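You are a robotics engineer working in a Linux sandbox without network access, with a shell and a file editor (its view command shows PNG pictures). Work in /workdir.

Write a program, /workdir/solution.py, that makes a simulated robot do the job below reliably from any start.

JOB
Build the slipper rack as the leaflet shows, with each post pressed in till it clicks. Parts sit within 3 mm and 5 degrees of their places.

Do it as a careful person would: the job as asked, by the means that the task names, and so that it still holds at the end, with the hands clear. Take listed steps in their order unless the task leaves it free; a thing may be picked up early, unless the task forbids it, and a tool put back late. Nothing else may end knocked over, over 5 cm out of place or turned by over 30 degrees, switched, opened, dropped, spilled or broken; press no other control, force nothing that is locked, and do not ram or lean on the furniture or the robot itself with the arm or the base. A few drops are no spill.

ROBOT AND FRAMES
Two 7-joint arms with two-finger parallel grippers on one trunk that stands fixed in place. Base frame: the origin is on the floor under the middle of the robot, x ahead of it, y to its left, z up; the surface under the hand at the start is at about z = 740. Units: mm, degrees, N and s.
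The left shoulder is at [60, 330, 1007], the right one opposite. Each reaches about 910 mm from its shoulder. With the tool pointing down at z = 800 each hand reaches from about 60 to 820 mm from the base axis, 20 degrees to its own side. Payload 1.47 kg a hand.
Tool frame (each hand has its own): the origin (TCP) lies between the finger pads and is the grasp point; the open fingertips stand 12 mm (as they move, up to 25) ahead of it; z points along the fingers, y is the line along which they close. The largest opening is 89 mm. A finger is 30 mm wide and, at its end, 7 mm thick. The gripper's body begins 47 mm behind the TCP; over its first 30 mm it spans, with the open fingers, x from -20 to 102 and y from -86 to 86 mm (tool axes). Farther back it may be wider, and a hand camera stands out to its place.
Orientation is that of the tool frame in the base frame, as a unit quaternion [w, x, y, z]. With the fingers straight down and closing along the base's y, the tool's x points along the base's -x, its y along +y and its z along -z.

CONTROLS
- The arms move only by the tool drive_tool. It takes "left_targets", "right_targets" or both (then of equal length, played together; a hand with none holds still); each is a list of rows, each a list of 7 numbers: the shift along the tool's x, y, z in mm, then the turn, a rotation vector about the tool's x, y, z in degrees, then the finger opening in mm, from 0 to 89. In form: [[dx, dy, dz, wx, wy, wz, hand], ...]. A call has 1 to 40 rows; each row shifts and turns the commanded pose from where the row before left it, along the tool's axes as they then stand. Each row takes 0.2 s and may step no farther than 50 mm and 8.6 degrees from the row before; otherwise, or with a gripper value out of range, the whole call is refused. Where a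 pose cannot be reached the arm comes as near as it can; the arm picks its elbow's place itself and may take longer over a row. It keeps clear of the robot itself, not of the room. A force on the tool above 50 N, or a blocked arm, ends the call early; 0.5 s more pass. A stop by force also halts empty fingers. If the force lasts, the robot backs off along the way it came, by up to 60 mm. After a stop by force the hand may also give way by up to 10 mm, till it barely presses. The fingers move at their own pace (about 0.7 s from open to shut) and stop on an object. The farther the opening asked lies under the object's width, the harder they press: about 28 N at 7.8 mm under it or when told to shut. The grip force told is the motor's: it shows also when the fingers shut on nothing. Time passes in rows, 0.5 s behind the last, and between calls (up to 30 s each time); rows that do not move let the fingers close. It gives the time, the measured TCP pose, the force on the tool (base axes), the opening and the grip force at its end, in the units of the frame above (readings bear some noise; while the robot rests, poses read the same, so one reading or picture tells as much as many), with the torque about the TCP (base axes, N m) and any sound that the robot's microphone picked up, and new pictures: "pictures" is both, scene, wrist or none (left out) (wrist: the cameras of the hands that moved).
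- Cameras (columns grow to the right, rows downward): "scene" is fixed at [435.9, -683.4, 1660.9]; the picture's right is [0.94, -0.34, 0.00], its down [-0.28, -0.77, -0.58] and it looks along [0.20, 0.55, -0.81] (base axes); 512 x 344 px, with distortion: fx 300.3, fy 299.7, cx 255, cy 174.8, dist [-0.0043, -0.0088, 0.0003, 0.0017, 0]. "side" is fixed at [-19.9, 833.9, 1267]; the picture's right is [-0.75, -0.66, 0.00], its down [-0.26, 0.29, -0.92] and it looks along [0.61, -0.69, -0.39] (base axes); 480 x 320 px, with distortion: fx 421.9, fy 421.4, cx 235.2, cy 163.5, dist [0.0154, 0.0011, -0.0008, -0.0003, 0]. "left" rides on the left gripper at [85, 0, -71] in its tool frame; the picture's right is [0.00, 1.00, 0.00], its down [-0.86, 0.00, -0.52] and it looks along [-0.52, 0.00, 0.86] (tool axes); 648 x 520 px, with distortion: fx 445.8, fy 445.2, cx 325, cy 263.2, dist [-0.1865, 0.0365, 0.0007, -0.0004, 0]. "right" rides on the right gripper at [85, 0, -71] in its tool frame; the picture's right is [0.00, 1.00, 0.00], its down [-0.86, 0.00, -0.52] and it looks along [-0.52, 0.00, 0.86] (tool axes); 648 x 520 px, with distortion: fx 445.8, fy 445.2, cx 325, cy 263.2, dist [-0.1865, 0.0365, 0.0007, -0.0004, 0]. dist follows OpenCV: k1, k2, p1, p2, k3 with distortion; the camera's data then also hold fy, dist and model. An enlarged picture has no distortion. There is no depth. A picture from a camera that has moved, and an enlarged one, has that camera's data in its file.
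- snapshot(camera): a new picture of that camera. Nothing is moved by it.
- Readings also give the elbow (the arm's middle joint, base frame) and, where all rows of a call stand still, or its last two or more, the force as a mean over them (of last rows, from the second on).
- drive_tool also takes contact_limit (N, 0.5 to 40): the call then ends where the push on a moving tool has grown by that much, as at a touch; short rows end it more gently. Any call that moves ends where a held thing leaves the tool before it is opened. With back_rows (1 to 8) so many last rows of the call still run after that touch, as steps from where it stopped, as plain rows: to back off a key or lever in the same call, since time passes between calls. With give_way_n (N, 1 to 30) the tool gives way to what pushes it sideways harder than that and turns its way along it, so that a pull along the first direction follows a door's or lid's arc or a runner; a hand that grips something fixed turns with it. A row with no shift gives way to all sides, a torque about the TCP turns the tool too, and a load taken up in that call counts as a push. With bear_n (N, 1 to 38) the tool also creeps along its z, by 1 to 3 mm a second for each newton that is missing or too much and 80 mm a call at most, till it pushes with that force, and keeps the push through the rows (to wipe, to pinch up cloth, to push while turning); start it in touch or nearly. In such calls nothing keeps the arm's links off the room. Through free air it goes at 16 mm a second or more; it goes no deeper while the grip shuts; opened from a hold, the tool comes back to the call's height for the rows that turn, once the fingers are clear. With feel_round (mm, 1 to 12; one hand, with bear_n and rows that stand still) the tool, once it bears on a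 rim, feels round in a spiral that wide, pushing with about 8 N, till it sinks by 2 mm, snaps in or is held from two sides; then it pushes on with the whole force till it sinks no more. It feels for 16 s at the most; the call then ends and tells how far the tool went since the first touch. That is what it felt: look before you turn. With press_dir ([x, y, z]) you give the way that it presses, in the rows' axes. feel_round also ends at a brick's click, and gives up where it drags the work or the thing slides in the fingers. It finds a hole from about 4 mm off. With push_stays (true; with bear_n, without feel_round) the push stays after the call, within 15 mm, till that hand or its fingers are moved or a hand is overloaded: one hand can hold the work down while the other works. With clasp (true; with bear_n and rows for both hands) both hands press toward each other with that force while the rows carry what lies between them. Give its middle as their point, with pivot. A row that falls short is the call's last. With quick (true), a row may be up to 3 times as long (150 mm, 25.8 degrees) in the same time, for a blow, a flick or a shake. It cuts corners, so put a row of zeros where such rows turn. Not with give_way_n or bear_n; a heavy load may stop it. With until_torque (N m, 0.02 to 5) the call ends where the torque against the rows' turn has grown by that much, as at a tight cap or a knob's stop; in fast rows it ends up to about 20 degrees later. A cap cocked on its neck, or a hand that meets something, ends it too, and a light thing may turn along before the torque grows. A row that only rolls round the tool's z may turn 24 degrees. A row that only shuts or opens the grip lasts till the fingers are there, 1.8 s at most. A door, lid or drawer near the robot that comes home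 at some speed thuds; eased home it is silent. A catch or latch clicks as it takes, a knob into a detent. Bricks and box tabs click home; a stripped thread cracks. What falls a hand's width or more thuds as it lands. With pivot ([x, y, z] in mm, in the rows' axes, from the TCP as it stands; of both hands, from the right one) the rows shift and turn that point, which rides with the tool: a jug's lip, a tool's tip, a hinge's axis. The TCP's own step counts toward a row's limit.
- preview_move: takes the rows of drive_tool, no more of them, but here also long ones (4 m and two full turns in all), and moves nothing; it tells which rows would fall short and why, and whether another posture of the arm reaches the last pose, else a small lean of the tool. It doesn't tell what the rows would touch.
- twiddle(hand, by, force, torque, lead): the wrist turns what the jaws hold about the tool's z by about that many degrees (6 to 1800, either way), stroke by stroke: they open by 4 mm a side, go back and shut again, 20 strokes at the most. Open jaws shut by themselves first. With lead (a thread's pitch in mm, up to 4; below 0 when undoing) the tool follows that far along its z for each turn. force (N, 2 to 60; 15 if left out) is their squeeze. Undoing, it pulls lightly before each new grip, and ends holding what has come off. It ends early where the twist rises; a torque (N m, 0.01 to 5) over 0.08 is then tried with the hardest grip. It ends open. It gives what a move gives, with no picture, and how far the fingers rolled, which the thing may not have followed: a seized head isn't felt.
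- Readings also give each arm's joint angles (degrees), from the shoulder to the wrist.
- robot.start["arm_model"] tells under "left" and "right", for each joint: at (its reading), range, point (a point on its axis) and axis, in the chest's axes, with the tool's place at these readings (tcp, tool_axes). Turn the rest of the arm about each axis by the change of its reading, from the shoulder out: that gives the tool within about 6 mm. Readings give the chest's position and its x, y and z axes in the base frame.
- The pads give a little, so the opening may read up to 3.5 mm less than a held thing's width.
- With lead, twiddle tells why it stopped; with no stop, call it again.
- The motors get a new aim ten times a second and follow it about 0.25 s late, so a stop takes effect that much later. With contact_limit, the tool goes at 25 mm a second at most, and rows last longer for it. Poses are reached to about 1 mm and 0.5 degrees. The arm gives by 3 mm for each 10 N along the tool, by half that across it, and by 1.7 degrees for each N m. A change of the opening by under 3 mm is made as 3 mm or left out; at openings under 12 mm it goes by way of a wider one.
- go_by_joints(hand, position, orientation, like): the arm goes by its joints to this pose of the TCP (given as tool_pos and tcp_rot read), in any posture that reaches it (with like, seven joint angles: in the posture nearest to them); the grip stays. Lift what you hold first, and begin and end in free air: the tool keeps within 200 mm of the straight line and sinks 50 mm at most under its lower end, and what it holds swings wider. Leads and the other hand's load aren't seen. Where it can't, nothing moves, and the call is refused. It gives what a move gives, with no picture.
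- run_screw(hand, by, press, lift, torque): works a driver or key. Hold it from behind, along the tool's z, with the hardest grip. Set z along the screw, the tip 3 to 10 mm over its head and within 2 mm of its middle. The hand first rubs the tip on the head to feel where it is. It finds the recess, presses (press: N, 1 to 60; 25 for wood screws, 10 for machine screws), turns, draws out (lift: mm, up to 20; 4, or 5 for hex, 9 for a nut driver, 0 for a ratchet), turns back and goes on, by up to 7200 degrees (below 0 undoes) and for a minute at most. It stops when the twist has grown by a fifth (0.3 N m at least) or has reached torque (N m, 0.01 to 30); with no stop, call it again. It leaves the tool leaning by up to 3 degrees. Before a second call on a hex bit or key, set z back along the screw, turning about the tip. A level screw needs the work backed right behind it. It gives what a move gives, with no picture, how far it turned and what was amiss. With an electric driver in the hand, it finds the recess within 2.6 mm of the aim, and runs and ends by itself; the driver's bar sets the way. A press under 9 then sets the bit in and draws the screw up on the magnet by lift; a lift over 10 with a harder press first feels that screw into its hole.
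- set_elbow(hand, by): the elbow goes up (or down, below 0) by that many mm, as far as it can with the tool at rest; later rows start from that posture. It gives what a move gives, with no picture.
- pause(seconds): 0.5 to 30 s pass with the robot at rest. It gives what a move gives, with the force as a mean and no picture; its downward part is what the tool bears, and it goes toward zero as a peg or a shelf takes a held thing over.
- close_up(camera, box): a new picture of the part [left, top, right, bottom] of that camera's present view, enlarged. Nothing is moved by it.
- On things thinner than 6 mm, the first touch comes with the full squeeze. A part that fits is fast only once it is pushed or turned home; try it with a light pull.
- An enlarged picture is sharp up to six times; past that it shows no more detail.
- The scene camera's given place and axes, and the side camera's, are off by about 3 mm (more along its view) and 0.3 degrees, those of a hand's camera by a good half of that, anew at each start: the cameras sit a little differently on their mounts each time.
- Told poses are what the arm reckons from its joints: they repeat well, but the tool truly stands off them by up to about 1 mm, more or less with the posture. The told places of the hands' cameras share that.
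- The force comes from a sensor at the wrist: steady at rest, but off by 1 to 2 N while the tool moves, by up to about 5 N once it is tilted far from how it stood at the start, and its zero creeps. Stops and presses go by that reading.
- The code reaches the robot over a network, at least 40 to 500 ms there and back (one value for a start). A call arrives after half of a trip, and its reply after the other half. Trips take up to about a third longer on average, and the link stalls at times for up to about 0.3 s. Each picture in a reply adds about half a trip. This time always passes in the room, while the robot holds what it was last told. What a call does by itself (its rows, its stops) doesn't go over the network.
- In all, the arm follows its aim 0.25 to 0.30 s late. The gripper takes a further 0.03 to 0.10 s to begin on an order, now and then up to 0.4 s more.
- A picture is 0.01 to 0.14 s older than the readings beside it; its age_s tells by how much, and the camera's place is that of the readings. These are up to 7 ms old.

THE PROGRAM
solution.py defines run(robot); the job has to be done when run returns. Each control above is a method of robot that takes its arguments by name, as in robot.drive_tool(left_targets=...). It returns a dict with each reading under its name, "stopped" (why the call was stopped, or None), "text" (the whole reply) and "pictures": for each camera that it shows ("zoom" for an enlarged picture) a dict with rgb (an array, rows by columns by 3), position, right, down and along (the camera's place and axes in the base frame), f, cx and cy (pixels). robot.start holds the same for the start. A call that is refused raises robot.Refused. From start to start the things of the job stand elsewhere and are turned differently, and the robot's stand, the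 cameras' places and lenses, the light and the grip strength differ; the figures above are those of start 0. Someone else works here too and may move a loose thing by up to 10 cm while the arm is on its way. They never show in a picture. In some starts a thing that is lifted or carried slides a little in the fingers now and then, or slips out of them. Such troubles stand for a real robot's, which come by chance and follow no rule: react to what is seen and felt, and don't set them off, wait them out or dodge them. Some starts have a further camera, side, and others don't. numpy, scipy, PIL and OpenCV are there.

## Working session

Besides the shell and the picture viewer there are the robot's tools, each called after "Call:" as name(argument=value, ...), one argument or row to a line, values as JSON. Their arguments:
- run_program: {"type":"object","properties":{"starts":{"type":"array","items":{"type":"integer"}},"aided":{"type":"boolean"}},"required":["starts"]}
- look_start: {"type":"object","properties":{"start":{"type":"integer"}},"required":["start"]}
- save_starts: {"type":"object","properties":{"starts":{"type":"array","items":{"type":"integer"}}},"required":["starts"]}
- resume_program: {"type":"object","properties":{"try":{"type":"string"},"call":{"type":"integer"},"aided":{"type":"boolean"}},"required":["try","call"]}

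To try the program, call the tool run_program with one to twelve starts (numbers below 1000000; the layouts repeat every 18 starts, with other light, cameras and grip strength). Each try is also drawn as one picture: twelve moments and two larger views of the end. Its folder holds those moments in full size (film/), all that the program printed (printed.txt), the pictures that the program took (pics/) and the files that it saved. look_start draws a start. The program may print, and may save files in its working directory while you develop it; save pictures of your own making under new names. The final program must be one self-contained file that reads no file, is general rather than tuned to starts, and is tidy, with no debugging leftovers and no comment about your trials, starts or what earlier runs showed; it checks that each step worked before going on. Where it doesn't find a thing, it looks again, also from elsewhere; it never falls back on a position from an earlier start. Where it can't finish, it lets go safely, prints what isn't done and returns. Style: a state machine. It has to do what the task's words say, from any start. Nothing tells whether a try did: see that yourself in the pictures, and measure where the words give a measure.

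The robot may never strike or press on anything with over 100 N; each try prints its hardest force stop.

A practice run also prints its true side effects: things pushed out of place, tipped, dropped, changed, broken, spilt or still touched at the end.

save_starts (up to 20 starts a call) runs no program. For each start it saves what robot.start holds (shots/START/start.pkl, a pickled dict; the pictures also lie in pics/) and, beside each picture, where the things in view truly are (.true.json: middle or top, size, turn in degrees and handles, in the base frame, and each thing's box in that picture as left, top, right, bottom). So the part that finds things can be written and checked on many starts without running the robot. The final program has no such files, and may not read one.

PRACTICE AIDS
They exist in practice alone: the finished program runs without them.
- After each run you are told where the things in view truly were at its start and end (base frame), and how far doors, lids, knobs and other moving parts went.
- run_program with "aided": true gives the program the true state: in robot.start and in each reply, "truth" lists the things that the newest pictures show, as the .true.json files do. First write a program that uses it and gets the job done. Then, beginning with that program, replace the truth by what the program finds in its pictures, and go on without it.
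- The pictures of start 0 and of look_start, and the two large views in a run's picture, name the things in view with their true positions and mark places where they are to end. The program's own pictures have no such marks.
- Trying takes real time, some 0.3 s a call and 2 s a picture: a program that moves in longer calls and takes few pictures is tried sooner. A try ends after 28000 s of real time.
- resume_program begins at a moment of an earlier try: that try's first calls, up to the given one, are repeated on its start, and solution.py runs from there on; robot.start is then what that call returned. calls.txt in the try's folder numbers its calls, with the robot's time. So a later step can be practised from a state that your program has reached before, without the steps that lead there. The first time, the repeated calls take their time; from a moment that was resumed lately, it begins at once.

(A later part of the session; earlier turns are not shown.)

```bash
cd /workdir; cat src/e_arm.py src/f_planning.py
```

```text
# ---------------------------------------------------------------------------------------------
# The arms
# ---------------------------------------------------------------------------------------------

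TOOL_LENGTH, WRIST_OFFSET, ARM_LENGTH = 247.0, 76.0, 648.0
MOST_TWIST = 145.0      # of the hand, from the heading at which its camera is farthest from the shoulder
OPEN, SHUT = 89.0, 0.0
ROWS_IN_CALL = 40


class Trouble(Exception):
    """A step did not go as it should."""


def hand_frame(heading, pitch=0.0, roll=0.0):
    """Fingers down, camera towards the heading; with pitch, the fingers point towards the heading too."""
    return turn(heading * Z) @ turn(-pitch * Y) @ turn(roll * X) @ np.diag([1.0, -1.0, -1.0])


def heading_and_lean(frame):
    lean = turn_onto(-Z, frame[:, 2])
    return bearing((turn(-lean) @ frame)[:, 0]), lean


def backed_off(pose, distance):
    return pose @ Pose((0, 0, -distance))


def eye_at(point, heading=0.0):
    """The hand's pose at which its camera looks straight down from a point."""
    frame = hand_frame(heading, CAMERA_SLANT)
    return Pose(point - frame @ CAMERA_MOUNT.p, frame)


class Arm:
    def __init__(self, robot, side):
        self.robot, self.side = robot, side
        self.sign = 1 if side == "left" else -1
        self.shoulder = np.array([60.0, 330.0 * self.sign, 1007.0])
        self.calibration = Calibration()
        self.grip = OPEN        # the opening asked for
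        self.held = None        # the held part, in the tool's frame
        self.clicked = False
        self.table_colour = None
        self.read(robot.start)

    # What the arm can reach

    def wrist(self, points, axes):
        flange = points - TOOL_LENGTH * axes
        back = self.shoulder - flange
        return flange + WRIST_OFFSET * unit(back - axes * (back * axes).sum(-1, keepdims=True))

    def slack(self, points, axes):
        """How much farther the arm could stretch with the TCP at these points and the fingers along these axes."""
        return ARM_LENGTH - length(self.wrist(points, axes) - self.shoulder)

    def outward(self, point):
        return bearing(point - self.shoulder)

    def twist(self, pose):
        return wrap(heading_and_lean(pose.R)[0] - self.outward(backed_off(pose, TOOL_LENGTH / 2).p))

    def strain(self, pose):
        """How awkward it is to work at a pose and a little above it; infinite where it cannot be done."""
        slack, twist = self.slack(pose.p + np.outer([0, 40], Z), pose.R[:, 2]).min(), abs(self.twist(pose))
        lean = angle_between(pose.R[:, 2], -Z)
        if slack < 10 or twist > MOST_TWIST or lean > 46:
            return np.inf
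        return max(0, 40 - slack) * 0.7 + max(0, twist - 100) * 0.2 + twist * 0.02 + lean

    def within_reach(self, pose):
        inward = -direction(self.outward(pose.p))
        for pull in range(0, 400, 5):
            if self.slack(pose.p + pull * inward, pose.R[:, 2]) > 10:
                break
        return pose.shifted(pull * inward)

    def clearance(self, pose, opening, obstacles, held=None):
        """The least gap between the arm at a pose, with what it holds, and the table or the obstacles' points."""
        hand, local = hand_shape(opening), pose.inverse() @ obstacles
        gaps = [40.0, (pose @ hand.skin)[:, 2].min() - TABLE_Z + 5]
        near = local[(np.abs(local - (25, 0, -130)) < (125, 135, 195)).all(1)]
        if len(near):
            gaps.append(hand.distance(near).min())
        wrist = self.wrist(pose.p, pose.R[:, 2])
        high = obstacles[obstacles[:, 2] > min(wrist[2], self.shoulder[2]) - 100]
        if len(high):
            elbow = (wrist + self.shoulder) / 2 + 60 * Z
            gaps.append(Cylinder(wrist, elbow, 1).distance(high).min() - 60)
        if held:
            skin = held.skin()
            near = local[((local > skin.min(0) - 30) & (local < skin.max(0) + 30)).all(1)]
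            gaps.append((pose @ skin)[:, 2].min() - TABLE_Z + 5)
            if len(near):
                gaps.append(held.distance(near).min())
        return min(gaps)

    # Talking to the robot

    def read(self, reply):
        w, x, y, z = reply[f"{self.side}_tcp_rot"]
        self.told = Pose(reply[f"{self.side}_tool_pos"], Rotation.from_quat([x, y, z, w]).as_matrix())
        self.force = np.array(reply[f"{self.side}_contact_force"], float)
        self.opening = reply[f"{self.side}_gripper_width"]
        joints = reply[f"{self.side}_joint angles"]
        self.winding, self.wrist_angle = abs(joints[2]), self.sign * joints[6]
        self.stopped = reply.get("stopped")
        heard = [line for line in reply.get("text", "").splitlines() if "heard" in line]
        self.clicked |= any("snap" in line or "click" in line for line in heard)

    @property
    def pose(self):
        return self.calibration.true(self.told)

    def call(self, steps, **options):
        rows = [[*map(float, step), self.grip] for step in steps]
        return self.order(self.robot.drive_tool, **{f"{self.side}_targets": rows}, **options)

    def order(self, control, **arguments):
        try:
            reply = control(**arguments)
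        except self.robot.Refused as refusal:
            raise Trouble(f"the robot refused a move ({refusal})") from None
        self.read(reply)
        if self.held and self.opening < GRIPS[self.held.shape][2] - 5:
            name, self.held = self.held.shape.name, None
            raise Trouble(f"the {name} slipped out of the fingers")
        return reply

    def rest(self, rows=2, **options):
        return self.call(np.zeros((rows, 6)), **options)

    def set_grip(self, opening):
        self.grip = float(opening)
        self.rest(1)

    def look(self):
        picture = self.rest(pictures="wrist")["pictures"][self.side]
        view = View(picture, self.calibration, round(self.opening), self.table_colour)
        self.told = view.told
        if self.table_colour is None:
            self.table_colour = view.table_colour
        return view

    def look_from(self, pose, bodies, opening=None):
        """Takes a picture from a pose, or from as far above it as the bodies demand."""
        obstacles, width = skins(bodies), round(self.opening if opening is None else opening)
        for height in range(0, 300, 15):
            eye = self.within_reach(pose.shifted(height * Z))
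            if self.clearance(eye, width, obstacles, self.held) > 4:
                break
        self.travel(eye, bodies, opening)
        return self.look()

    # Moving

    def trace(self, corners, step=32.0):
        """Poses along straight lines from the present pose, turning the way that keeps the wrist off its limit."""
        def state(pose, near):
            heading, lean = heading_and_lean(pose.R)
            twist = self.twist(pose)
            return np.r_[pose.p, lean, self.outward(pose.p) + wrap(heading - twist - self.outward(pose.p))
                         + near + wrap(twist - near)]

        poses, last = [], state(self.pose, self.wrist_angle)
        for index, corner in enumerate(corners):
            unturned = index == 0 and length(turn_vector(corner.R @ self.pose.R.T)) < 5
            new = state(corner, self.wrist_angle if unturned else 0)
            count = int(np.ceil(max(length(new[:3] - last[:3]) / step, length(new[3:] - last[3:]) / 7, 1e-6)))
            for now in np.linspace(last, new, count + 1)[1:]:
                poses.append(Pose(now[:3], turn(now[3:6]) @ hand_frame(now[6])))
            last = new
        return poses

    def follow(self, poses, settle=0, **options):
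        """Drives through the poses; tells whether nothing stopped it."""
        told = [self.told, *map(self.calibration.told, poses)]
        steps = [a.inverse() @ b for a, b in zip(told, told[1:])]
        steps = [np.r_[step.p, turn_vector(step.R)] for step in steps] + [np.zeros(6)] * settle
        for first in range(0, len(steps), ROWS_IN_CALL):
            self.call(steps[first:first + ROWS_IN_CALL], **options)
            if self.stopped:
                return False
        return True

    def slide(self, *corners, step=16.0):
        """Moves in straight lines through free air."""
        if not self.follow(self.trace(corners, step), settle=1):
            raise Trouble(f"the {self.side} hand was stopped on its way")

    def rise(self, height):
        self.slide(self.within_reach(self.pose.shifted(height * Z)))

    def feel(self, goal, limit, step=2.0):
        """Moves slowly to the goal, or until the push against the hand has grown by the limit."""
        return self.follow(self.trace([goal], step), contact_limit=limit)

    def bear(self, force, rows):
        """Pushes straight down with a force, giving way to all sides."""
        self.rest(rows, bear_n=force, give_way_n=1.5, press_dir=[*map(float, -Z @ self.told.R)])

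    def wiggle(self, shift):
        """Shifts to and fro, keeping up its push."""
        self.call(np.outer([1, 0, 0, -1, -1, 0, 0, 1, 0], np.r_[shift @ self.told.R, 0, 0, 0]))

    def travel(self, goal, bodies, opening=None):
        if self.winding > 90:
            self.park(bodies)
        self.grip = self.grip if opening is None else float(opening)
        self.cross(goal, bodies)

    def cross(self, goal, bodies):
        """Goes up, across and down to the goal, as low as keeps the arm well clear of the bodies."""
        obstacles, width = skins(bodies), round(self.opening if self.held else max(self.opening, self.grip))

        def gap(poses):
            return min(self.clearance(pose, width, obstacles, self.held) for pose in poses)

        start, routes = self.pose, []
        at_ends = min(gap([start, goal]), 10) - 1
        for height in max(start.p[2], goal.p[2]) + np.array([0, 25, 50, 80, 110, 150, 200, 260, 330]):
            up, over = (self.within_reach(pose.shifted((height - pose.p[2]) * Z)) for pose in (start, goal))
            poses = self.trace([up, over, goal])
            across = [pose for pose in poses if pose.p[2] > height - 1]
            routes.append((min(gap(across) - 20, gap(poses) - at_ends), poses))
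            if routes[-1][0] >= 0:
                break
        shortfall, poses = max(routes, key=lambda route: route[0])
        if shortfall < 0 and gap(poses) < min(at_ends, 2):
            raise Trouble(f"the {self.side} hand has no free way")
        if not self.follow(poses, settle=1):
            raise Trouble(f"the {self.side} hand was stopped on its way")
        for _ in range(2):
            if length(self.pose.p - goal.p) > 1.5 or length(turn_vector(self.pose.R @ goal.R.T)) > 0.6:
                self.slide(goal)
        if length(self.pose.p - goal.p) > 8:
            raise Trouble(f"the {self.side} hand cannot get to its goal")

    def park(self, bodies):
        """Goes aside. The upper arm stands upright there, so it can unwind while the hand stays where it is."""
        goal = Pose((480, 540 * self.sign, 1060), hand_frame(25 * self.sign))
        if length(self.pose.p - goal.p) > 20 or self.winding > 45:
            self.cross(goal, bodies)
        if self.winding > 45:
            x, y, z, w = map(float, Rotation.from_matrix(goal.R).as_quat())
            self.order(self.robot.go_by_joints, hand=self.side, position=goal.p.tolist(), orientation=[w, x, y, z],
                       like=[-25.0, 10.0, 0.0, 100.0, 0.0, 75.0, 0.0])


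# ---------------------------------------------------------------------------------------------
# Planning
# ---------------------------------------------------------------------------------------------

MEETING = np.array([450.0, 0.0, 1100.0])      # where the hands meet to set a fallen part upright
MEETING_OPENING = 48
SHIFTS = {POST: (0, -20, 20), ROD: (0, -40, 40, -75, 75, -110, 110, -140, 140),
          TEAL: (0, -21, 21, -42, 42), PINK: (0, -21, 21, -42, 42)}


def open_for(shape):
    """The fingers' opening on the way to a part and away from it."""
    return 29 if shape in (ROD, BASE) else 32


def open_to_take(part):
    return open_for(part.shape) + 6 * (part.shape in SIDE_PIECES and has_fallen(part))


def width_of(held):
    """The width of a held part between the fingers."""
    on_its_side = held.shape in SIDE_PIECES and abs(held.pose.R[1, 2]) > 0.7
    return BAR_HEIGHT - 4 if on_its_side else GRIPS[held.shape][2]


def clear_of_table(pose, opening):
    """The pose, backed off along the fingers as far as their tips need."""
    tips = pose @ grid([-15, 15], [-opening / 2 - 7, opening / 2 + 7], [fingertip_reach(opening)])
    return backed_off(pose, max(0, TABLE_Z + 2.5 - tips[:, 2].min()) / -pose.R[2, 2])


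def grasps(part, roughly=True, shift=0.0, back=0.0):
    """The hand's poses for taking a part, each with the pose that the part then has in the hand, and a cost.

    The fingers turn a long part about its length until it lies roughly flat between them, so they may come at
    a roll where that is good enough. They may be shifted along the part, and held back from their usual depth.
    """
    point, depth, _ = GRIPS[part.shape]
    headings, pitches = bearing(long_axis(part)) + np.array([0, 180]), (0, 10, -10, 20, 30)
    rolls = (0, 12, -12, 22, -22, 32, -32) if roughly and part.shape is not BASE else (0,)
    if part.shape is POST and has_fallen(part):
        point = middle_of(POST)
    elif part.shape is POST:
        headings, pitches, rolls = range(0, 360, 15), (0, 10, 20, 30), (0,)
    for heading, pitch, roll in itertools.product(headings, pitches, rolls):
        aim = part.pose @ point + shift * long_axis(part) * np.sign(long_axis(part) @ direction(heading))
        rolled = backed_off(Pose(aim, hand_frame(heading, pitch, roll)), depth + back)
        rolled = clear_of_table(rolled, open_to_take(part))
        square = backed_off(Pose(aim, hand_frame(heading, pitch)), length(rolled.p - aim))
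        past_middle = fingertip_reach(SHUT) + 10 * abs(np.tan(np.radians(pitch))) - length(rolled.p - aim)
        if past_middle > 0.7 or part.shape in SIDE_PIECES and not has_fallen(part):
            yield rolled, square.inverse() @ part.pose, 0.12 * abs(shift) + 1.2 * back


def odd_grasps(part, failed):
    """The grasps for a part that may lie among others. Those near the spots of failed grasps cost more."""
    for shift, back in itertools.product(SHIFTS[part.shape], (0, 5, 10)):
        for grasp, hold, cost in grasps(part, True, shift, back):
            yield grasp, hold, cost + 25 * sum(length(grasp.p - spot) < 16 for spot in failed)


def alike(shape, pose):
    """The poses in which a part looks the same as in this one."""
    step = {POST: 20, ROD: 180, BASE: 180}.get(shape, 360)
    return [pose @ level((0, 0, 0), yaw) for yaw in range(0, 360, step)]


class Move:
    """How an arm takes a part to a goal. With a place, the goal is given in the base's frame."""

    def __init__(self, arm, part, grasp, hold, goal):
        self.arm, self.part, self.hold, self.goal = arm, part, hold, goal
        self.grasp = part.pose.inverse() @ grasp
        self.home = part.pose
        self.place = None
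        self.tries = 0
        self.returns = 0


def grasp_gap(arm, part, grasp, obstacles):
    return min(arm.clearance(backed_off(grasp, back), open_to_take(part), obstacles) for back in (0, 25))


def can_take(arm, part, bodies):
    obstacles = skins(bodies)
    return any(arm.strain(grasp) < 28 and grasp_gap(arm, part, grasp, obstacles) > 5 for grasp, *_ in grasps(part))


def can_release(arm, held, goal, obstacles):
    hand = goal @ held.pose.inverse()
    return arm.strain(hand) < np.inf and arm.clearance(hand, open_for(held.shape), obstacles) > 1.5


def plan_move(arm, part, options, goals, others, suits=None):
    """The least awkward way to take a part to one of the goals without touching the others, or None."""
    before, after = skins([part, *others]), skins(others)
    options = [(arm.strain(grasp) + cost, grasp, hold) for grasp, hold, cost in options]
    best, least = None, np.inf
    for strain, grasp, hold in sorted(options, key=lambda option: option[0]):
        if strain >= least:
            break
        gap = grasp_gap(arm, part, grasp, before)
        if gap < 1.5 or suits and not suits(Body(part.shape, hold)):
            continue
        strain += 4 * max(0, 6 - gap)
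        releases = [(arm.strain(goal @ hold.inverse()), goal) for goal in goals]
        for more, goal in sorted(releases, key=lambda release: release[0]):
            if strain + more >= least:
                break
            if arm.clearance(goal @ hold.inverse(), open_for(part.shape), after) > 3:
                best, least = Move(arm, part, grasp, hold, goal), strain + more
    return best


def plan_press(arm, part, bodies):
    """The pose at which the shut fingertips just touch the top of a part."""
    top, obstacles = part.pose @ (0, 0, TOPS[part.shape]), skins(body for body in bodies if body is not part)
    headings = [heading_and_lean(arm.pose.R)[0]]
    if part.shape is POST:
        headings += list(arm.outward(top) + np.arange(-90, 91, 30))
    poses = []
    for heading, pitch in itertools.product(headings, (0, 10, 20, 30, -10)):
        frame = hand_frame(heading, pitch)
        poses.append(Pose(top - frame @ (-15 * np.sign(pitch), 0, fingertip_reach(SHUT)), frame))
    for pose in sorted(poses, key=arm.strain):
        if arm.strain(pose) < np.inf and arm.clearance(pose.shifted(4 * Z), SHUT, obstacles) > 1:
            return pose
    raise Trouble(f"the top of the {part.shape.name} is out of reach")


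def end_grips(held):
    """The poses, in the holding hand's frame, at which the other hand can take a part by one end.

    That is a post's peg, or a side piece's boss on the side of the holding hand's camera.
    """
    if held.shape is POST:
        point, inward, across = (0, 0, PEG_LENGTH - 2), long_axis(held), Y
    else:
        end = np.sign(long_axis(held)[0])
        point = (end * (HALF_WIDTH + 10), 0, held.shape.skin[:, 2].max() / 2)
        inward, across = -end * long_axis(held), held.pose.R[:, 1]
    return [Pose(held.pose @ point, squared(np.c_[np.cross(s * across, inward), s * across, inward])) for s in SIGNS]


def can_hand_over(held):
    hand = hand_shape(MEETING_OPENING)
    return all(grip.R[0, 2] < 0 and hand.distance(grip @ hand.skin).min() > 10 for grip in end_grips(held))


def plan_meeting(right, held, wanted):
    """How a fallen part gets from its pose in the left hand to the wanted one, by way of the right hand.

    Gives the poses of the left and the right hand for passing it over, and those for passing it back.
    """
    grips = end_grips(held)
    first = Pose(MEETING, hand_frame(-90, 45 + bearing(-grips[0].R[::2, 2]) / 2))
    if held.shape is POST:
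        second = Pose(MEETING, turn(-bearing(-wanted.R[::-2, 2]) / 2 * Z) @ hand_frame(0, 0, -90))
        post = second @ wanted
        taking = min((first @ grip for grip in grips), key=lambda pose: abs(right.twist(pose)))
        return (first, taking), (second, Pose(post @ (0, 0, PEG_LENGTH - 2), hand_frame(bearing(post.R[:, 2]), 90)))
    ways = [(first @ grip, first @ wanted @ held.pose.inverse() @ grip) for grip in grips]
    taking, giving = min(ways, key=lambda poses: max(abs(right.twist(pose)) for pose in poses))
    return (first, taking), (first, giving)


def room_at(room, points):
    return sample(room, cells_of(points))


def least_effort(arm, points, along, pitches):
    """How awkward it is to work at the points, with the fingers pitched outward along these directions."""
    outward = unit((points - arm.shoulder) * (1, 1, 0))
    along = outward if along is None else along * np.sign((along * outward).sum(-1, keepdims=True))
    efforts = []
    for pitch in np.radians(pitches):
        slack = arm.slack(points, np.sin(pitch) * along - np.cos(pitch) * Z)
        efforts.append(np.degrees(pitch) + np.maximum(0, 40 - slack) + 20 * np.maximum(0, 18 - slack))
    return np.min(efforts, axis=0)


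def choose_site(left, right, table, base, fixed, loose):
    """A place for the base where the arms reach the whole rack and the fewest loose parts are in the way."""
    sites = np.vstack([[*base.pose.p[:2], base.pose.yaw], grid(np.arange(420, 700, 8), np.arange(-150, 350, 8),
                                                               np.arange(0, 180, 6))])
    along = direction(sites[:, 2])
    across = np.cross(Z, along)

    def at(x, y, height=0.0):
        return np.c_[sites[:, :2], np.full(len(sites), TABLE_Z + height)] + x * along + y * across

    top = STEPS[-1][0].pose.p[2] + 50
    cost = sum(0.5 * least_effort(left, at(x, y, top - 15), None, (0, 10, 20)) for x, y in CORNERS)
    cost += sum(least_effort(left, at(s * HALF_LENGTH, 0, top), across, (0, 10)) for s in SIGNS)
    cost += sum(0.3 * least_effort(right, at(0, y, top), along, (0, 10, 20)) for y in NOTCHES)
    rim = np.stack([at(x, y) for x in span(HALF_LENGTH, 30) for y in span(HALF_WIDTH, 30)])
    cost += 20 * np.maximum(0, 29 - room_at(room_in(table), rim).min(0))
    room = room_at(room_in(~footprint(fixed, 0)), rim).min(0)
    cost += 20 * np.maximum(0, 38 - room) + 0.4 * np.maximum(0, 75 - room)
    for part in loose:
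        room = room_at(room_in(~footprint([part], 0)), rim).min(0)
        cost += 14 * (room < 36) + 6 * (room < 70)
    cost[0] -= 8
    x, y, yaw = sites[np.argmin(cost)]
    return level((x, y, TABLE_Z), yaw)


def spare_spots(arm, table, taken, site):
    """Free spots far from the site for a long part. It lies across the arm, so that it can be taken either way."""
    spots = grid(np.arange(380, 720, 10), np.arange(-100, 800, 10), [TABLE_Z], np.arange(-45, 46, 15))
    middles, swerves = spots[:, :3], spots[:, 3]
    yaws = bearing((middles - arm.shoulder).T) + 90 + swerves
    free = room_in((room_in(table) > 12) & ~footprint(taken, 0))
    room = np.min([room_at(free, middles + x * direction(yaws)) + 0.1 * abs(x) for x in (-80, -40, 0, 40, 80)], axis=0)
    slack, inland = arm.slack(middles + 100 * Z, -Z), room_at(room_in(table), middles)
    worth = np.minimum(room, 46) + 0.06 * length(middles - site.p) - 0.12 * np.abs(swerves)
    worth += 0.1 * np.minimum(inland, 170) + 0.08 * np.minimum(slack, 130)
    worth[(room < 34) | (slack < 30)] = -np.inf
    poses = []
    while len(poses) < 8 and worth.max() > -np.inf:
        best = worth.argmax()
        poses.append(level(middles[best], yaws[best]))
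        worth[length(middles - middles[best]) < 30] = -np.inf
    return poses
```

```bash
cd /workdir; sed -n 1,330p src/g_builder.py
```

```text
# ---------------------------------------------------------------------------------------------
# The job, as a state machine: each state is a method that returns the next one
# ---------------------------------------------------------------------------------------------

SURVEY_EYES = {"right": [(610, -420, 1260), (610, -140, 1260)],
               "left": [(580, 170, 1260), (570, 530, 1260), (800, 420, 1200)]}
SURVEY_SHIFTS = [(0, 0, 0), (-70, 90, 0), (60, -90, -20)]
RACK_COLOURS = ["black", "teal", "pink", "cap"]
HOVER = 12.0            # of a part over its seat
MOST_TRIES = 4          # at seating a part, before it is put back
MOST_TROUBLES = 16      # since the last part was built in


def first_of(results):
    return next(filter(None, results), None)


class Builder:
    def __init__(self, robot):
        self.left, self.right = Arm(robot, "left"), Arm(robot, "right")
        self.table = None
        self.base = None
        self.site = None        # where the base is to stand
        self.fixtures = []
        self.loose = []
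        self.strays = []        # loose parts that may lie any way
        self.built = {}         # the part in each filled place
        self.unpressed = []     # parts that are in their places, but not known to be home
        self.move = None
        self.failed_grasps = []
        self.calibrated = False
        self.unsure = False     # whether the table has to be looked over again
        self.troubles = 0

    def run(self, state):
        while state:
            try:
                state = state()
            except Trouble as trouble:
                state = self.recover(trouble)

    # What is where

    def rack(self):
        return [self.base, *self.built.values()] if self.base else []

    def bodies(self, without=None):
        return [body for body in (*self.fixtures, *self.loose, *self.rack()) if body is not without]

    def others(self):
        return self.bodies(self.move.part)

    def ready(self, *shapes):
        return [part for part in self.loose if part.shape in shapes and part not in self.strays]

    def wanted(self, shape):
        return sum(place.shape is shape and place not in self.built for place in PLACES)

    def missing(self, shape):
        return max(0, self.wanted(shape) - sum(part.shape is shape for part in self.loose))

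    def next_places(self):
        """The free places of the first step that is not done."""
        return first_of([place for place in step if place not in self.built] for step in STEPS) or []

    def slots(self, shape):
        fixture, slots = (self.fixtures[0], HOLDER_SLOTS) if shape is POST else (self.fixtures[1], CRADLE_SLOTS)
        return [fixture.pose @ Pose(slot) for slot in slots]

    def free_slots(self, shape):
        return [slot for slot in self.slots(shape)
                if all(length(part.pose.p - slot.p) > 25 for part in self.ready(shape))]

    def arm_for(self, shape):
        return self.right if shape is ROD else self.left

    def shift_rack(self, motion):
        for body in self.rack():
            body.pose = motion @ body.pose

    def use(self, arm):
        """Gets the other arm out of the way."""
        (self.right if arm is self.left else self.left).park(self.bodies())
        return arm

    def go_on(self):
        if self.unsure:
            return self.survey
        if self.move and self.move.part in self.unpressed:
            return self.press
        if self.strays:
            return self.tidy
        return self.choose if self.built else self.arrange

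    def once_more(self, state):
        """Goes to a state that makes up for a mishap, unless there have been too many."""
        self.troubles += 1
        return state if self.troubles <= MOST_TROUBLES else self.give_up

    # States that prepare the work

    def survey(self):
        """Looks over the whole table, from other spots after each trouble, and finds the kit."""
        shift = SURVEY_SHIFTS[self.troubles % len(SURVEY_SHIFTS)]
        views = []
        for arm in (self.right, self.left):
            self.use(arm).park(self.bodies())
            views += [arm.look_from(eye_at(np.add(eye, shift)), self.bodies(), OPEN) for eye in SURVEY_EYES[arm.side]]
        self.take_stock(views)
        missing = [shape.name for shape in TOPS if self.missing(shape)]
        if missing and self.troubles < len(SURVEY_SHIFTS):
            raise Trouble(f"a {missing[0]} is not to be seen")
        self.unsure = False
        return self.go_on

    def take_stock(self, views):
        top = TopView(views, 18)
        if not self.built:
            self.table = TopView(views, 0).table()
        self.take_stock_of_rack(views, top)
        if not self.built:
            holders = find(views, top, HOLDER, "wood", self.table, 1, 0.4)
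            rows = find(views, top, ROD_ROW, "steel", self.table, 1, 0.5)
            if not (holders and rows):
                raise Trouble("the posts and rods are not to be seen")
            self.fixtures = [holders[0], Body(CRADLE, rows[0].pose)]
        posts, rods = ([Body(shape, slot) for slot in self.slots(shape)] for shape in (POST, ROD))
        untouched = [part for part in self.ready(*TOPS) if not (self.move and part is self.move.part)]
        self.loose = [post for post in posts if presence(views, post, "cap", self.rack()) > 0.95]
        self.loose += [rod for rod in rods if presence(views, Body(ROD_SHINE, rod.pose), "steel", self.rack()) > 0.5]
        blanked = [view.without([*self.rack(), *self.loose]) for view in views]
        top = TopView(blanked, 18)
        for shape in SIDE_PIECES:
            self.loose += find(blanked, top, shape, shape.name, self.table, self.wanted(shape), 0.5)
        if not self.built:
            self.fixtures += find_leaflet(views, self.table, self.bodies())
        self.strays = [part for part in self.loose if self.move and self.troubles and part.shape is not POST and not any(
            other.shape is part.shape and length(other.pose.p - part.pose.p) < 6 for other in untouched)]
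        for shape in filter(self.missing, TOPS):
            known = [body for body in self.bodies() if body.shape not in (HOLDER, CRADLE)]
            found = find_lying(TopView([view.without(known) for view in views], 18), shape, self.table,
                               self.missing(shape))
            self.loose += found
            self.strays += found

    def take_stock_of_rack(self, views, top):
        found = [base.pose for base in find(views, top, BASE, "black", self.table, 1, 0.3 if self.built else 0.6)]
        if not self.built and found:
            self.base = Body(BASE, found[0])
            return
        if self.built:
            last = self.base.pose
            for pose in (last, *(level(pose.p, last.yaw + wrap(pose.yaw - last.yaw, 180)) for pose in found)):
                rack = [body.moved(pose @ last.inverse()) for body in self.rack()]
                fit = Fit(best_views(views, pose.p), rack, RACK_COLOURS, pose, FLAT)
                if fit.good(0.45):
                    self.shift_rack(fit.pose @ last.inverse())
                    return
        raise Trouble("the base is not to be seen")

    def arrange(self):
        """Clears a site that both arms reach, and takes the base there."""
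        if self.site is None:
            movable = [piece for piece in self.ready(*SIDE_PIECES) if can_take(self.left, piece, self.bodies())]
            fixed = [body for body in self.bodies(self.base) if body not in movable]
            self.site = choose_site(self.left, self.right, self.table, self.base, fixed, movable)
        base = Body(BASE, self.site)
        rack = [base, *(place.moved(self.site) for place in PLACES)]
        for piece in self.ready(*SIDE_PIECES):
            in_the_way = (footprint([piece], 14) & footprint([base], 0)).any()
            if in_the_way or can_take(self.left, piece, [piece]) and not can_take(self.left, piece, [piece, *rack]):
                self.move = self.plan_aside(piece)
                if self.move:
                    return self.locate
                if in_the_way:
                    self.site = None
                    raise Trouble(f"a {piece.shape.name} is in the base's way")
        off = self.site.inverse() @ self.base.pose
        if length(off.p) > 14 or abs(wrap(off.yaw, 180)) > 5:
            for arm in (self.left, self.right):
                self.move = plan_move(arm, self.base, grasps(self.base), alike(BASE, self.site), self.bodies(self.base))
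                if self.move:
                    return self.locate
            self.site = None
            raise Trouble("the base cannot be taken to its site")
        return self.choose if self.calibrated else self.calibrate

    def spare_poses(self, part):
        """Lists of poses in which a part may be laid aside as it lies, the best list first."""
        if part.shape is ROD:
            return [alike(ROD, slot) for slot in self.free_slots(ROD)]
        site = self.base.pose if self.built else self.site or self.base.pose
        taken = [*self.bodies(part), Body(Shape("site", [Box((-205, 205), (-130, 130), (0, 1))]), site)]
        ways = [lying(part.shape, turn(90 * Y if part.shape is POST else roll_of(part) * X))]
        if part.shape is POST and not has_fallen(part):
            ways = alike(POST, lying(POST, turn(30 * Y)))
        return [[spot @ level((0, 0, 0), yaw) @ way for yaw in (0, 180) for way in ways]
                for spot in spare_spots(self.left, self.table, taken, site)]

    def plan_aside(self, part, suits=None):
        """The move that lays a part aside, with the usual grasp if it can."""
        choices = [list(odd_grasps(part, self.failed_grasps))]
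        if part not in self.strays:
            choices.insert(0, list(grasps(part)))
        return first_of(plan_move(self.arm_for(part.shape), part, options, goals, self.bodies(part), suits)
                        for options, goals in itertools.product(choices, self.spare_poses(part)))

    def plan_into_rack(self, part):
        for place in self.next_places():
            move = plan_move(self.arm_for(part.shape), part, grasps(part, part.shape not in SIDE_PIECES),
                             alike(part.shape, self.base.pose @ place.pose), self.bodies(part))
            if move:
                move.place, move.goal = place, self.base.pose.inverse() @ move.goal
                return move
        return None

    def calibrate(self):
        """Works out how the hands' cameras sit, from views of the base from all round."""
        middle = self.base.pose.p
        for arm in (self.left, self.right):
            self.use(arm)
            outward = arm.outward(middle)
            poses = [Pose(middle + 70 * direction(outward + twist) + height * Z, hand_frame(outward + twist))
                     for twist, height in ((-100, 250), (0, 170), (100, 250))]
            poses += [eye_at(middle + height * Z, outward) for height in (300, 480)]
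            views = [arm.look_from(pose, self.bodies(), OPEN) for pose in poses]
            calibration, share = calibrate(views, self.base.pose)
            if share < 0.6:
                raise Trouble("the base is not where it was")
            arm.calibration = calibration
        self.calibrated = True
        return self.survey

    def choose(self):
        """Picks the next place to fill, in the leaflet's order, and the part and the grasp for it."""
        if not self.next_places():
            return self.inspect
        shape = self.next_places()[0].shape
        parts = sorted(self.ready(shape), key=self.urgency)
        self.move = first_of(map(self.plan_into_rack, parts))
        if self.move:
            return self.find_rack
        self.move = first_of(map(self.plan_aside, parts if shape in SIDE_PIECES else ()))
        if self.move:
            return self.locate
        raise Trouble(f"no {shape.name} can be taken to its place")

    def urgency(self, part):
        """Lowest for the parts that would hinder the next steps most."""
        hindered = [piece.pose.p for piece in self.loose if piece.shape is TEAL and part.shape is POST]
        return min([length(part.pose.p - self.base.pose.p) - 100, *(length(part.pose.p - p) for p in hindered)])

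    # States that move one part

    def find_rack(self):
        """Measures the rack, which pressing shifts, with the hand turned as it will bring the part."""
        move, arm = self.move, self.use(self.move.arm)
        hand = self.base.pose @ move.goal @ move.hold.inverse()
        top = skins(self.rack())[:, 2].max()
        eye = backed_off(Pose(self.base.pose.p + (top - TABLE_Z) / 2 * Z, hand.R), 260)
        view = arm.look_from(eye.shifted(max(0, top + 130 - eye.p[2]) * Z), self.bodies(), open_for(move.part.shape))
        self.fit_rack(view, self.base.pose, (6, 6, 0, 0, 0, 2))
        return self.locate

    def fit_rack(self, view, frame, spreads, blockers=()):
        fit = Fit([view], self.rack(), RACK_COLOURS, frame, spreads, blockers, 14)
        if not (fit.good(0.4, 25) if blockers else fit.good(0.5)):
            raise Trouble("the rack is not where it was")
        self.shift_rack(fit.motion)

    def locate(self):
        """Measures the part from just above, with the hand turned as it will take it."""
        move, part = self.move, self.move.part
        arm = self.use(move.arm)
        grasp = part.pose @ move.grasp
        if part.shape is ROD:
            eye = self.over_rod_end(grasp, part.pose)
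        elif part.shape is BASE:
            eye = grasp @ Pose((70, 0, -250))
        else:
            eye = backed_off(grasp, 55 if part.shape is POST else 75)
        view = arm.look_from(eye, self.bodies(), open_for(part.shape))
        colours = {POST: ["wood", "cap"], ROD: ["steel"], BASE: ["black"], TEAL: ["teal"], PINK: ["pink"]}[part.shape]
        spreads = {POST: (3, 3, 0, 0, 0, 0.3), ROD: (0, 3, 0, 0, 0, 0.1)}.get(part.shape, FLAT)
        group = [part]
        if part.shape is POST:
            group = [body for body in (*self.fixtures, *self.loose) if body.shape in (HOLDER, POST)]
        looks = [Body(ROD_SHINE, part.pose)] if part.shape is ROD else group
        fit = Fit([view], looks, colours, part.pose, spreads, [body for body in self.bodies() if body not in group], 22)
        if not fit.good(0.4 if part.shape is POST else 0.5, 25):
            raise Trouble(f"the {part.shape.name} is not where it was")
        for body in group:
            body.pose = fit.motion @ body.pose
        if part.shape is ROD:
            part.pose = by_its_end(view, part.pose)
        if part.shape in SIDE_PIECES:
            contrast = notch_contrast([view], part.pose)
            if min(abs(contrast), notch_marks([view], part.pose, 0)) < NOTCHED or not fit.good(0.6):
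                raise Trouble(f"the {part.shape.name} does not stand upright")
            if contrast < 0:
                part.pose = part.pose @ level((0, 0, 0), 180)
                return self.once_more(self.go_on)
        move.home = part.pose
        return self.grasp

    @staticmethod
    def over_rod_end(hand, rod):
        """The hand shifted to where its camera has a rod's nearer end in view."""
        end = rod.p - ROD_HALF * rod.R[:, 0] * np.sign(rod.R[:, 0] @ hand.R[:, 0])
        return Pose(end - hand.R @ (25, 0, 85), hand.R)

    def grasp(self):
        move, arm, part = self.move, self.move.arm, self.move.part
        grasp, held = part.pose @ move.grasp, Body(part.shape, move.hold)
        arm.travel(backed_off(grasp, 50), self.bodies(), open_to_take(part))
        if arm.feel(grasp, 8, 4.0) or length(arm.pose.p - grasp.p) < 3:
            arm.set_grip(SHUT)
        if arm.grip != SHUT or abs(arm.opening - width_of(held)) > (7.5 if part in self.strays else 3.5):
            self.failed_grasps.append(grasp.p)
            arm.set_grip(open_to_take(part))
            arm.slide(backed_off(arm.pose, 50))
            raise Trouble(f"the fingers did not get hold of the {part.shape.name}")
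        arm.held = held
        arm.slide(arm.pose.shifted(40 * Z), step=8.0)
        if has_fallen(part) and can_hand_over(held) and abs(arm.opening - width_of(held)) < 1.5:
            return self.turn_over
        return self.align if move.place else self.set_down

    def set_down(self):
        """Stands the held part on the table, or back in its holder."""
```

```bash
cd /workdir; sed -n 330,620p src/g_builder.py
```

```text
        """Stands the held part on the table, or back in its holder."""
        move, arm, part = self.move, self.move.arm, self.move.part
        goal = move.goal @ arm.held.pose.inverse()
        if part.shape not in (POST, ROD) and part not in self.strays:
            half = part.shape.skin[:, 0].max()
            view = arm.look_from(goal.shifted(goal.R @ (half - 75, 55, 0) + (half + 60) * Z), self.others())
            view = view.without([arm.held.moved(view.tool)], 25).without(self.others(), 8)
            if is_taken(view, Body(part.shape, move.goal), self.table):
                raise Trouble(f"something lies where the {part.shape.name} is to stand")
        arm.travel(goal.shifted(55 * Z), self.others())
        if arm.feel(goal.shifted(8 * Z), 7, 4.0):
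            arm.feel(goal.shifted(-3 * Z), 6, 1.5)
        if arm.pose.p[2] > goal.p[2] + (45 if part in self.strays else 12):
            raise Trouble(f"something is under the {part.shape.name}")
        part.pose = move.goal
        self.let_go(arm)
        return self.go_on

    @staticmethod
    def let_go(arm):
        opening, arm.held = open_for(arm.held.shape), None
        arm.set_grip(opening)
        arm.rise(45)

    def align(self):
        """Measures the held part and its seat in one picture, from close beside the seat."""
        move, arm, shape = self.move, self.move.arm, self.move.part.shape
        seat = self.base.pose @ move.goal
        hand = seat @ arm.held.pose.inverse()
        if shape is ROD:
            eye = self.over_rod_end(hand, seat)
        else:
            aside = hand.R[:, 1] * np.sign(hand.R[:, 1] @ (self.base.pose.p - seat.p)) * (-34 if shape is POST else 45)
            eye = hand.shifted(aside + (DEPTHS[shape] + HOVER + 4) * Z)
        view = arm.look_from(eye, self.others())
        self.fit_rack(view, Pose(seat.p, self.base.pose.R), (3, 3, 0, 0, 0, 0.3), [self.measure_held(arm, view)])
        return self.insert

    def measure_held(self, arm, view):
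        """Where the held part is. It may have slid in the fingers, the more so if it did not go in before."""
        shape = arm.held.shape
        if shape is not ROD:
            slides, tilt = ((0, 10, 20), 3.0) if self.move.tries else ((0,), 0.3)
            guesses = [arm.held.moved(view.tool.shifted(-slide * Z)) for slide in slides]
            fits = [Fit([view], [held], ["cap", "black"] if shape is POST else [shape.name], view.tool,
                        (0.8, 0.5, 4, 0.15, tilt, 0.1), reach=30) for held in guesses]
            fit, held = max(zip(fits, guesses), key=lambda result: result[0].share)
            if fit.good(0.4, 20):
                arm.held = held.moved(view.tool.inverse() @ fit.motion)
        return arm.held.moved(view.tool)

    def insert(self):
        """Lowers the held part onto its seat, and lets the chamfers lead it in."""
        move, arm, shape = self.move, self.move.arm, self.move.part.shape
        seat = self.base.pose @ move.goal
        hand, depth = seat @ arm.held.pose.inverse(), DEPTHS[shape]
        over = hand.shifted((depth + HOVER) * Z)
        arm.slide(Pose(np.r_[over.p[:2], max(over.p[2], arm.pose.p[2])], over.R), over, step=16.0)
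        arm.slide(hand.shifted((depth + 6) * Z), step=3.0)
        arm.clicked = False
        arm.follow(arm.trace([hand.shifted((depth + 4) * Z), hand.shifted(-2 * Z)], 2.0), contact_limit=4)
        for _ in range(3):
            before = arm.pose.p[2]
            if before - hand.p[2] < 4:
                break
            arm.bear(9, 4)
            if before - arm.pose.p[2] < 0.5:
                break
        if shape is ROD and arm.pose.p[2] - hand.p[2] > 2:
            arm.wiggle(3 * seat.R[:, 0])
        if arm.force[2] > 3:
            arm.bear(1, 3)
        if arm.pose.p[2] - hand.p[2] > depth - 7 and shape is not ROD:
            arm.slide(over)
            move.tries += 1
            if move.tries < MOST_TRIES:
                return self.align
            raise Trouble(f"the {shape.name} does not go in")
        move.part.pose = seat
        self.loose.remove(move.part)
        self.strays = [part for part in self.strays if part is not move.part]
        self.built[move.place] = move.part
        self.unpressed.append(move.part)
        self.let_go(arm)
        return self.press

    def take_out(self, place):
        """Counts the part in a place as loose again."""
        part = self.built.pop(place)
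        self.unpressed = [other for other in self.unpressed if other is not part]
        self.loose.append(part)

    def press(self):
        """Presses the part home with the shut fingertips, a post until it clicks, and feels how high it stands."""
        move, arm, part = self.move, self.move.arm, self.move.part
        touch = plan_press(arm, part, self.bodies())
        arm.travel(touch.shifted(22 * Z), self.bodies(), SHUT)
        arm.slide(touch.shifted(12 * Z))
        unloaded = arm.force
        if arm.feel(touch.shifted(-6 * Z), 5, 1.5) and (arm.force - unloaded)[2] < 2:
            self.take_out(move.place)
            raise Trouble(f"the {part.shape.name} is not in its place")
        if part.shape is POST:
            for force in (26, 38, 38, 38):
                if not arm.clicked:
                    arm.bear(force, 5)
            if not arm.clicked:
                arm.call([np.r_[-Z @ arm.told.R, 0, 0, 0]] * 5)
        else:
            arm.bear(10, 5)
        proud = arm.pose.p[2] - touch.p[2]
        arm.bear(1, 6 if part.shape is POST else 3)
        arm.rise(25)
        move.tries += 1
        if arm.clicked if part.shape is POST else proud < 3:
            self.unpressed.remove(part)
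            self.troubles = 0
            return self.go_on
        if move.tries > MOST_TRIES:
            return self.choose if proud < 3 else self.give_up
        if proud < 3:
            return self.press
        self.take_out(move.place)
        part.pose = part.pose.shifted(proud * Z)
        return self.grasp

    # States after a trouble

    def recover(self, trouble):
        print(f"Trouble: {trouble}.")
        self.unsure = True
        return self.report if self.troubles > MOST_TROUBLES + 1 else self.once_more(self.withdraw)

    def withdraw(self):
        """Lifts a hand that is low. What it holds is put back, so that the table can be looked over again."""
        for arm in (self.left, self.right):
            if arm.pose.p[2] < 1050:
                arm.rise(60)
            if arm.held and arm is not self.move.arm:
                self.lay_down(arm)
        return self.put_back if self.move and self.move.arm.held else self.survey

    def lay_down(self, arm):
        """Lowers what a hand holds until it rests, and lets go of it."""
        arm.feel(arm.pose.shifted((TABLE_Z - arm.pose.p[2]) * Z), 5, 5.0)
        self.let_go(arm)

    def put_back(self):
        """Takes the held part back. Where that keeps failing, it is left wherever it comes to rest, as a stray."""
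        move, arm, part = self.move, self.move.arm, self.move.part
        if move.returns > 1 and part not in (self.base, *self.strays):
            self.strays.append(part)
        if part is self.base:
            spots = [move.home, *alike(BASE, self.site)]
        elif part not in self.strays:
            spots = [move.home, *(itertools.chain(*self.spare_poses(part)) if part.shape in SIDE_PIECES else ())]
        elif part.shape is POST and not has_fallen(part) and not move.returns:
            spots = [move.home]
        else:
            spots = [*itertools.chain(*self.spare_poses(part)), move.home]
        obstacles = skins(self.others())
        spots = [spot for spot in spots if can_release(arm, arm.held, spot, obstacles)] or spots
        move.place, move.goal = None, spots[move.returns % len(spots)]
        move.returns += 1
        return self.set_down

    def tidy(self):
        """Takes a close look at each stray part, and sets out to lay it as it is wanted. A post waits for its turn."""
        for part in list(self.strays):
            if part.shape is POST and all(place.shape is not POST for place in self.next_places()):
                continue
            self.examine(part)
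            if self.lies_ready(part):
                self.strays.remove(part)
                continue
            self.move = has_fallen(part) and self.plan_aside(part, can_hand_over) or self.plan_aside(part)
            if self.move:
                return self.once_more(self.grasp)
        return self.choose if self.built else self.arrange

    def turn_over(self):
        """Sets a fallen part upright in the left hand: the right hand takes it by one end and passes it back."""
        left, right, part = self.left, self.right, self.move.part
        onward = self.plan_onward(part)
        (offering, taking), (retaking, giving) = plan_meeting(right, left.held, onward.hold)
        left.travel(offering, self.others())
        in_the_air = [Body(hand_shape(MEETING_OPENING), offering), left.held.moved(offering)]
        right.travel(backed_off(taking, 60), [*self.others(), *in_the_air], MEETING_OPENING)
        self.hand_over(left, right, taking, offering @ left.held.pose)
        left.slide(backed_off(retaking, 75))
        right.slide(giving)
        self.hand_over(right, left, retaking, retaking @ onward.hold)
        self.move, part.pose = onward, onward.home
        right.park(self.others())
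        return self.align if onward.place else self.put_back

    def plan_onward(self, part):
        """The move of a fallen part as if it had stood upright: a post in the holder, a side piece on the table."""
        if part.shape is POST:
            move = first_of(self.plan_into_rack(Body(POST, slot)) for slot in self.free_slots(POST))
            if not move:
                raise Trouble("no post can be taken to its place")
            move.part = part
            return move
        move, point = copy.copy(self.move), np.array(GRIPS[part.shape][0])
        move.hold = move.hold @ Pose(point, turn(-roll_of(part) * X)) @ Pose(-point)
        move.home = level(np.r_[(part.pose @ point)[:2], TABLE_Z], part.pose.yaw)
        return move

    @staticmethod
    def hand_over(giver, taker, grasp, pose):
        """Passes the part that is at a pose from one hand to the other."""
        shape = giver.held.shape
        taker.feel(grasp, 8, 4.0)
        taker.set_grip(SHUT)
        if taker.opening < GRIPS[shape][2] - 3:
            taker.set_grip(MEETING_OPENING)
            taker.slide(backed_off(grasp, 75))
            raise Trouble(f"the {taker.side} hand did not get hold of the {shape.name}")
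        taker.held, giver.held = Body(shape, grasp.inverse() @ pose), None
        giver.set_grip(MEETING_OPENING)
        giver.slide(backed_off(giver.pose, 75))

    def examine(self, part):
        arm, middle = self.use(self.arm_for(part.shape)), part.pose @ middle_of(part.shape)
        others = self.bodies(part)
        around = skins([part, *(body for body in others if body.shape in (BASE, *TOPS))])
        top = around[length((around - middle)[:, :2]) < 70, 2].max()
        eye = np.r_[middle[:2], top + (350 if part.shape is ROD else 250)]
        across = unit(np.cross(Z, long_axis(part)))
        views = [arm.look_from(eye_at(eye + side * 60 * across, arm.outward(middle)), self.bodies(), OPEN)
                 for side in SIGNS]
        part.pose = measure_stray(views, part, [body for body in others if body.shape not in (HOLDER, CRADLE)])

    def lies_ready(self, part):
        """Whether a part lies as it did in the kit; if so, it gets that very pose."""
        poses = [level(np.r_[part.pose.p[:2], TABLE_Z], part.pose.yaw)]
        if part.shape is ROD:
            slots = [slot @ Pose((np.clip((slot.inverse() @ part.pose.p)[0], -12, 12), 0, 0))
                     for slot in self.free_slots(ROD)]
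            poses = [pose for slot in slots for pose in alike(ROD, slot)]
        for pose in poses:
            if length(pose @ part.shape.skin - part.skin()).max() < 7:
                part.pose = pose
                return True
        return False

    # Ends

    def inspect(self):
        """Looks whether the top tier lies as it should."""
        arm = self.use(self.right)
        view = arm.look_from(eye_at(self.base.pose.p + 560 * Z, arm.outward(self.base.pose.p)), self.bodies(), OPEN)
        self.fit_rack(view, self.base.pose, FLAT)
        for place in STEPS[-1]:
            if presence([view], Body(ROD_SHINE, self.built[place].pose), "steel", ()) < 0.3:
                self.take_out(place)
                raise Trouble("a rod has left its place")
        return self.finish

    def give_up(self):
        for arm in (self.left, self.right):
            if arm.held:
                self.lay_down(arm)
        return self.finish

    def finish(self):
        for arm in (self.right, self.left):
            arm.park(self.bodies())
        return self.report

    def report(self):
        undone = [f"{self.wanted(shape)} x {shape.name} not in place" for shape in TOPS if self.wanted(shape)]
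        undone += [f"a {part.shape.name} not pressed home" for part in self.unpressed]
        print("Not done: " + ", ".join(undone) + "." if undone else "The rack is built.")


def run(robot):
    builder = Builder(robot)
    builder.run(builder.survey)
```

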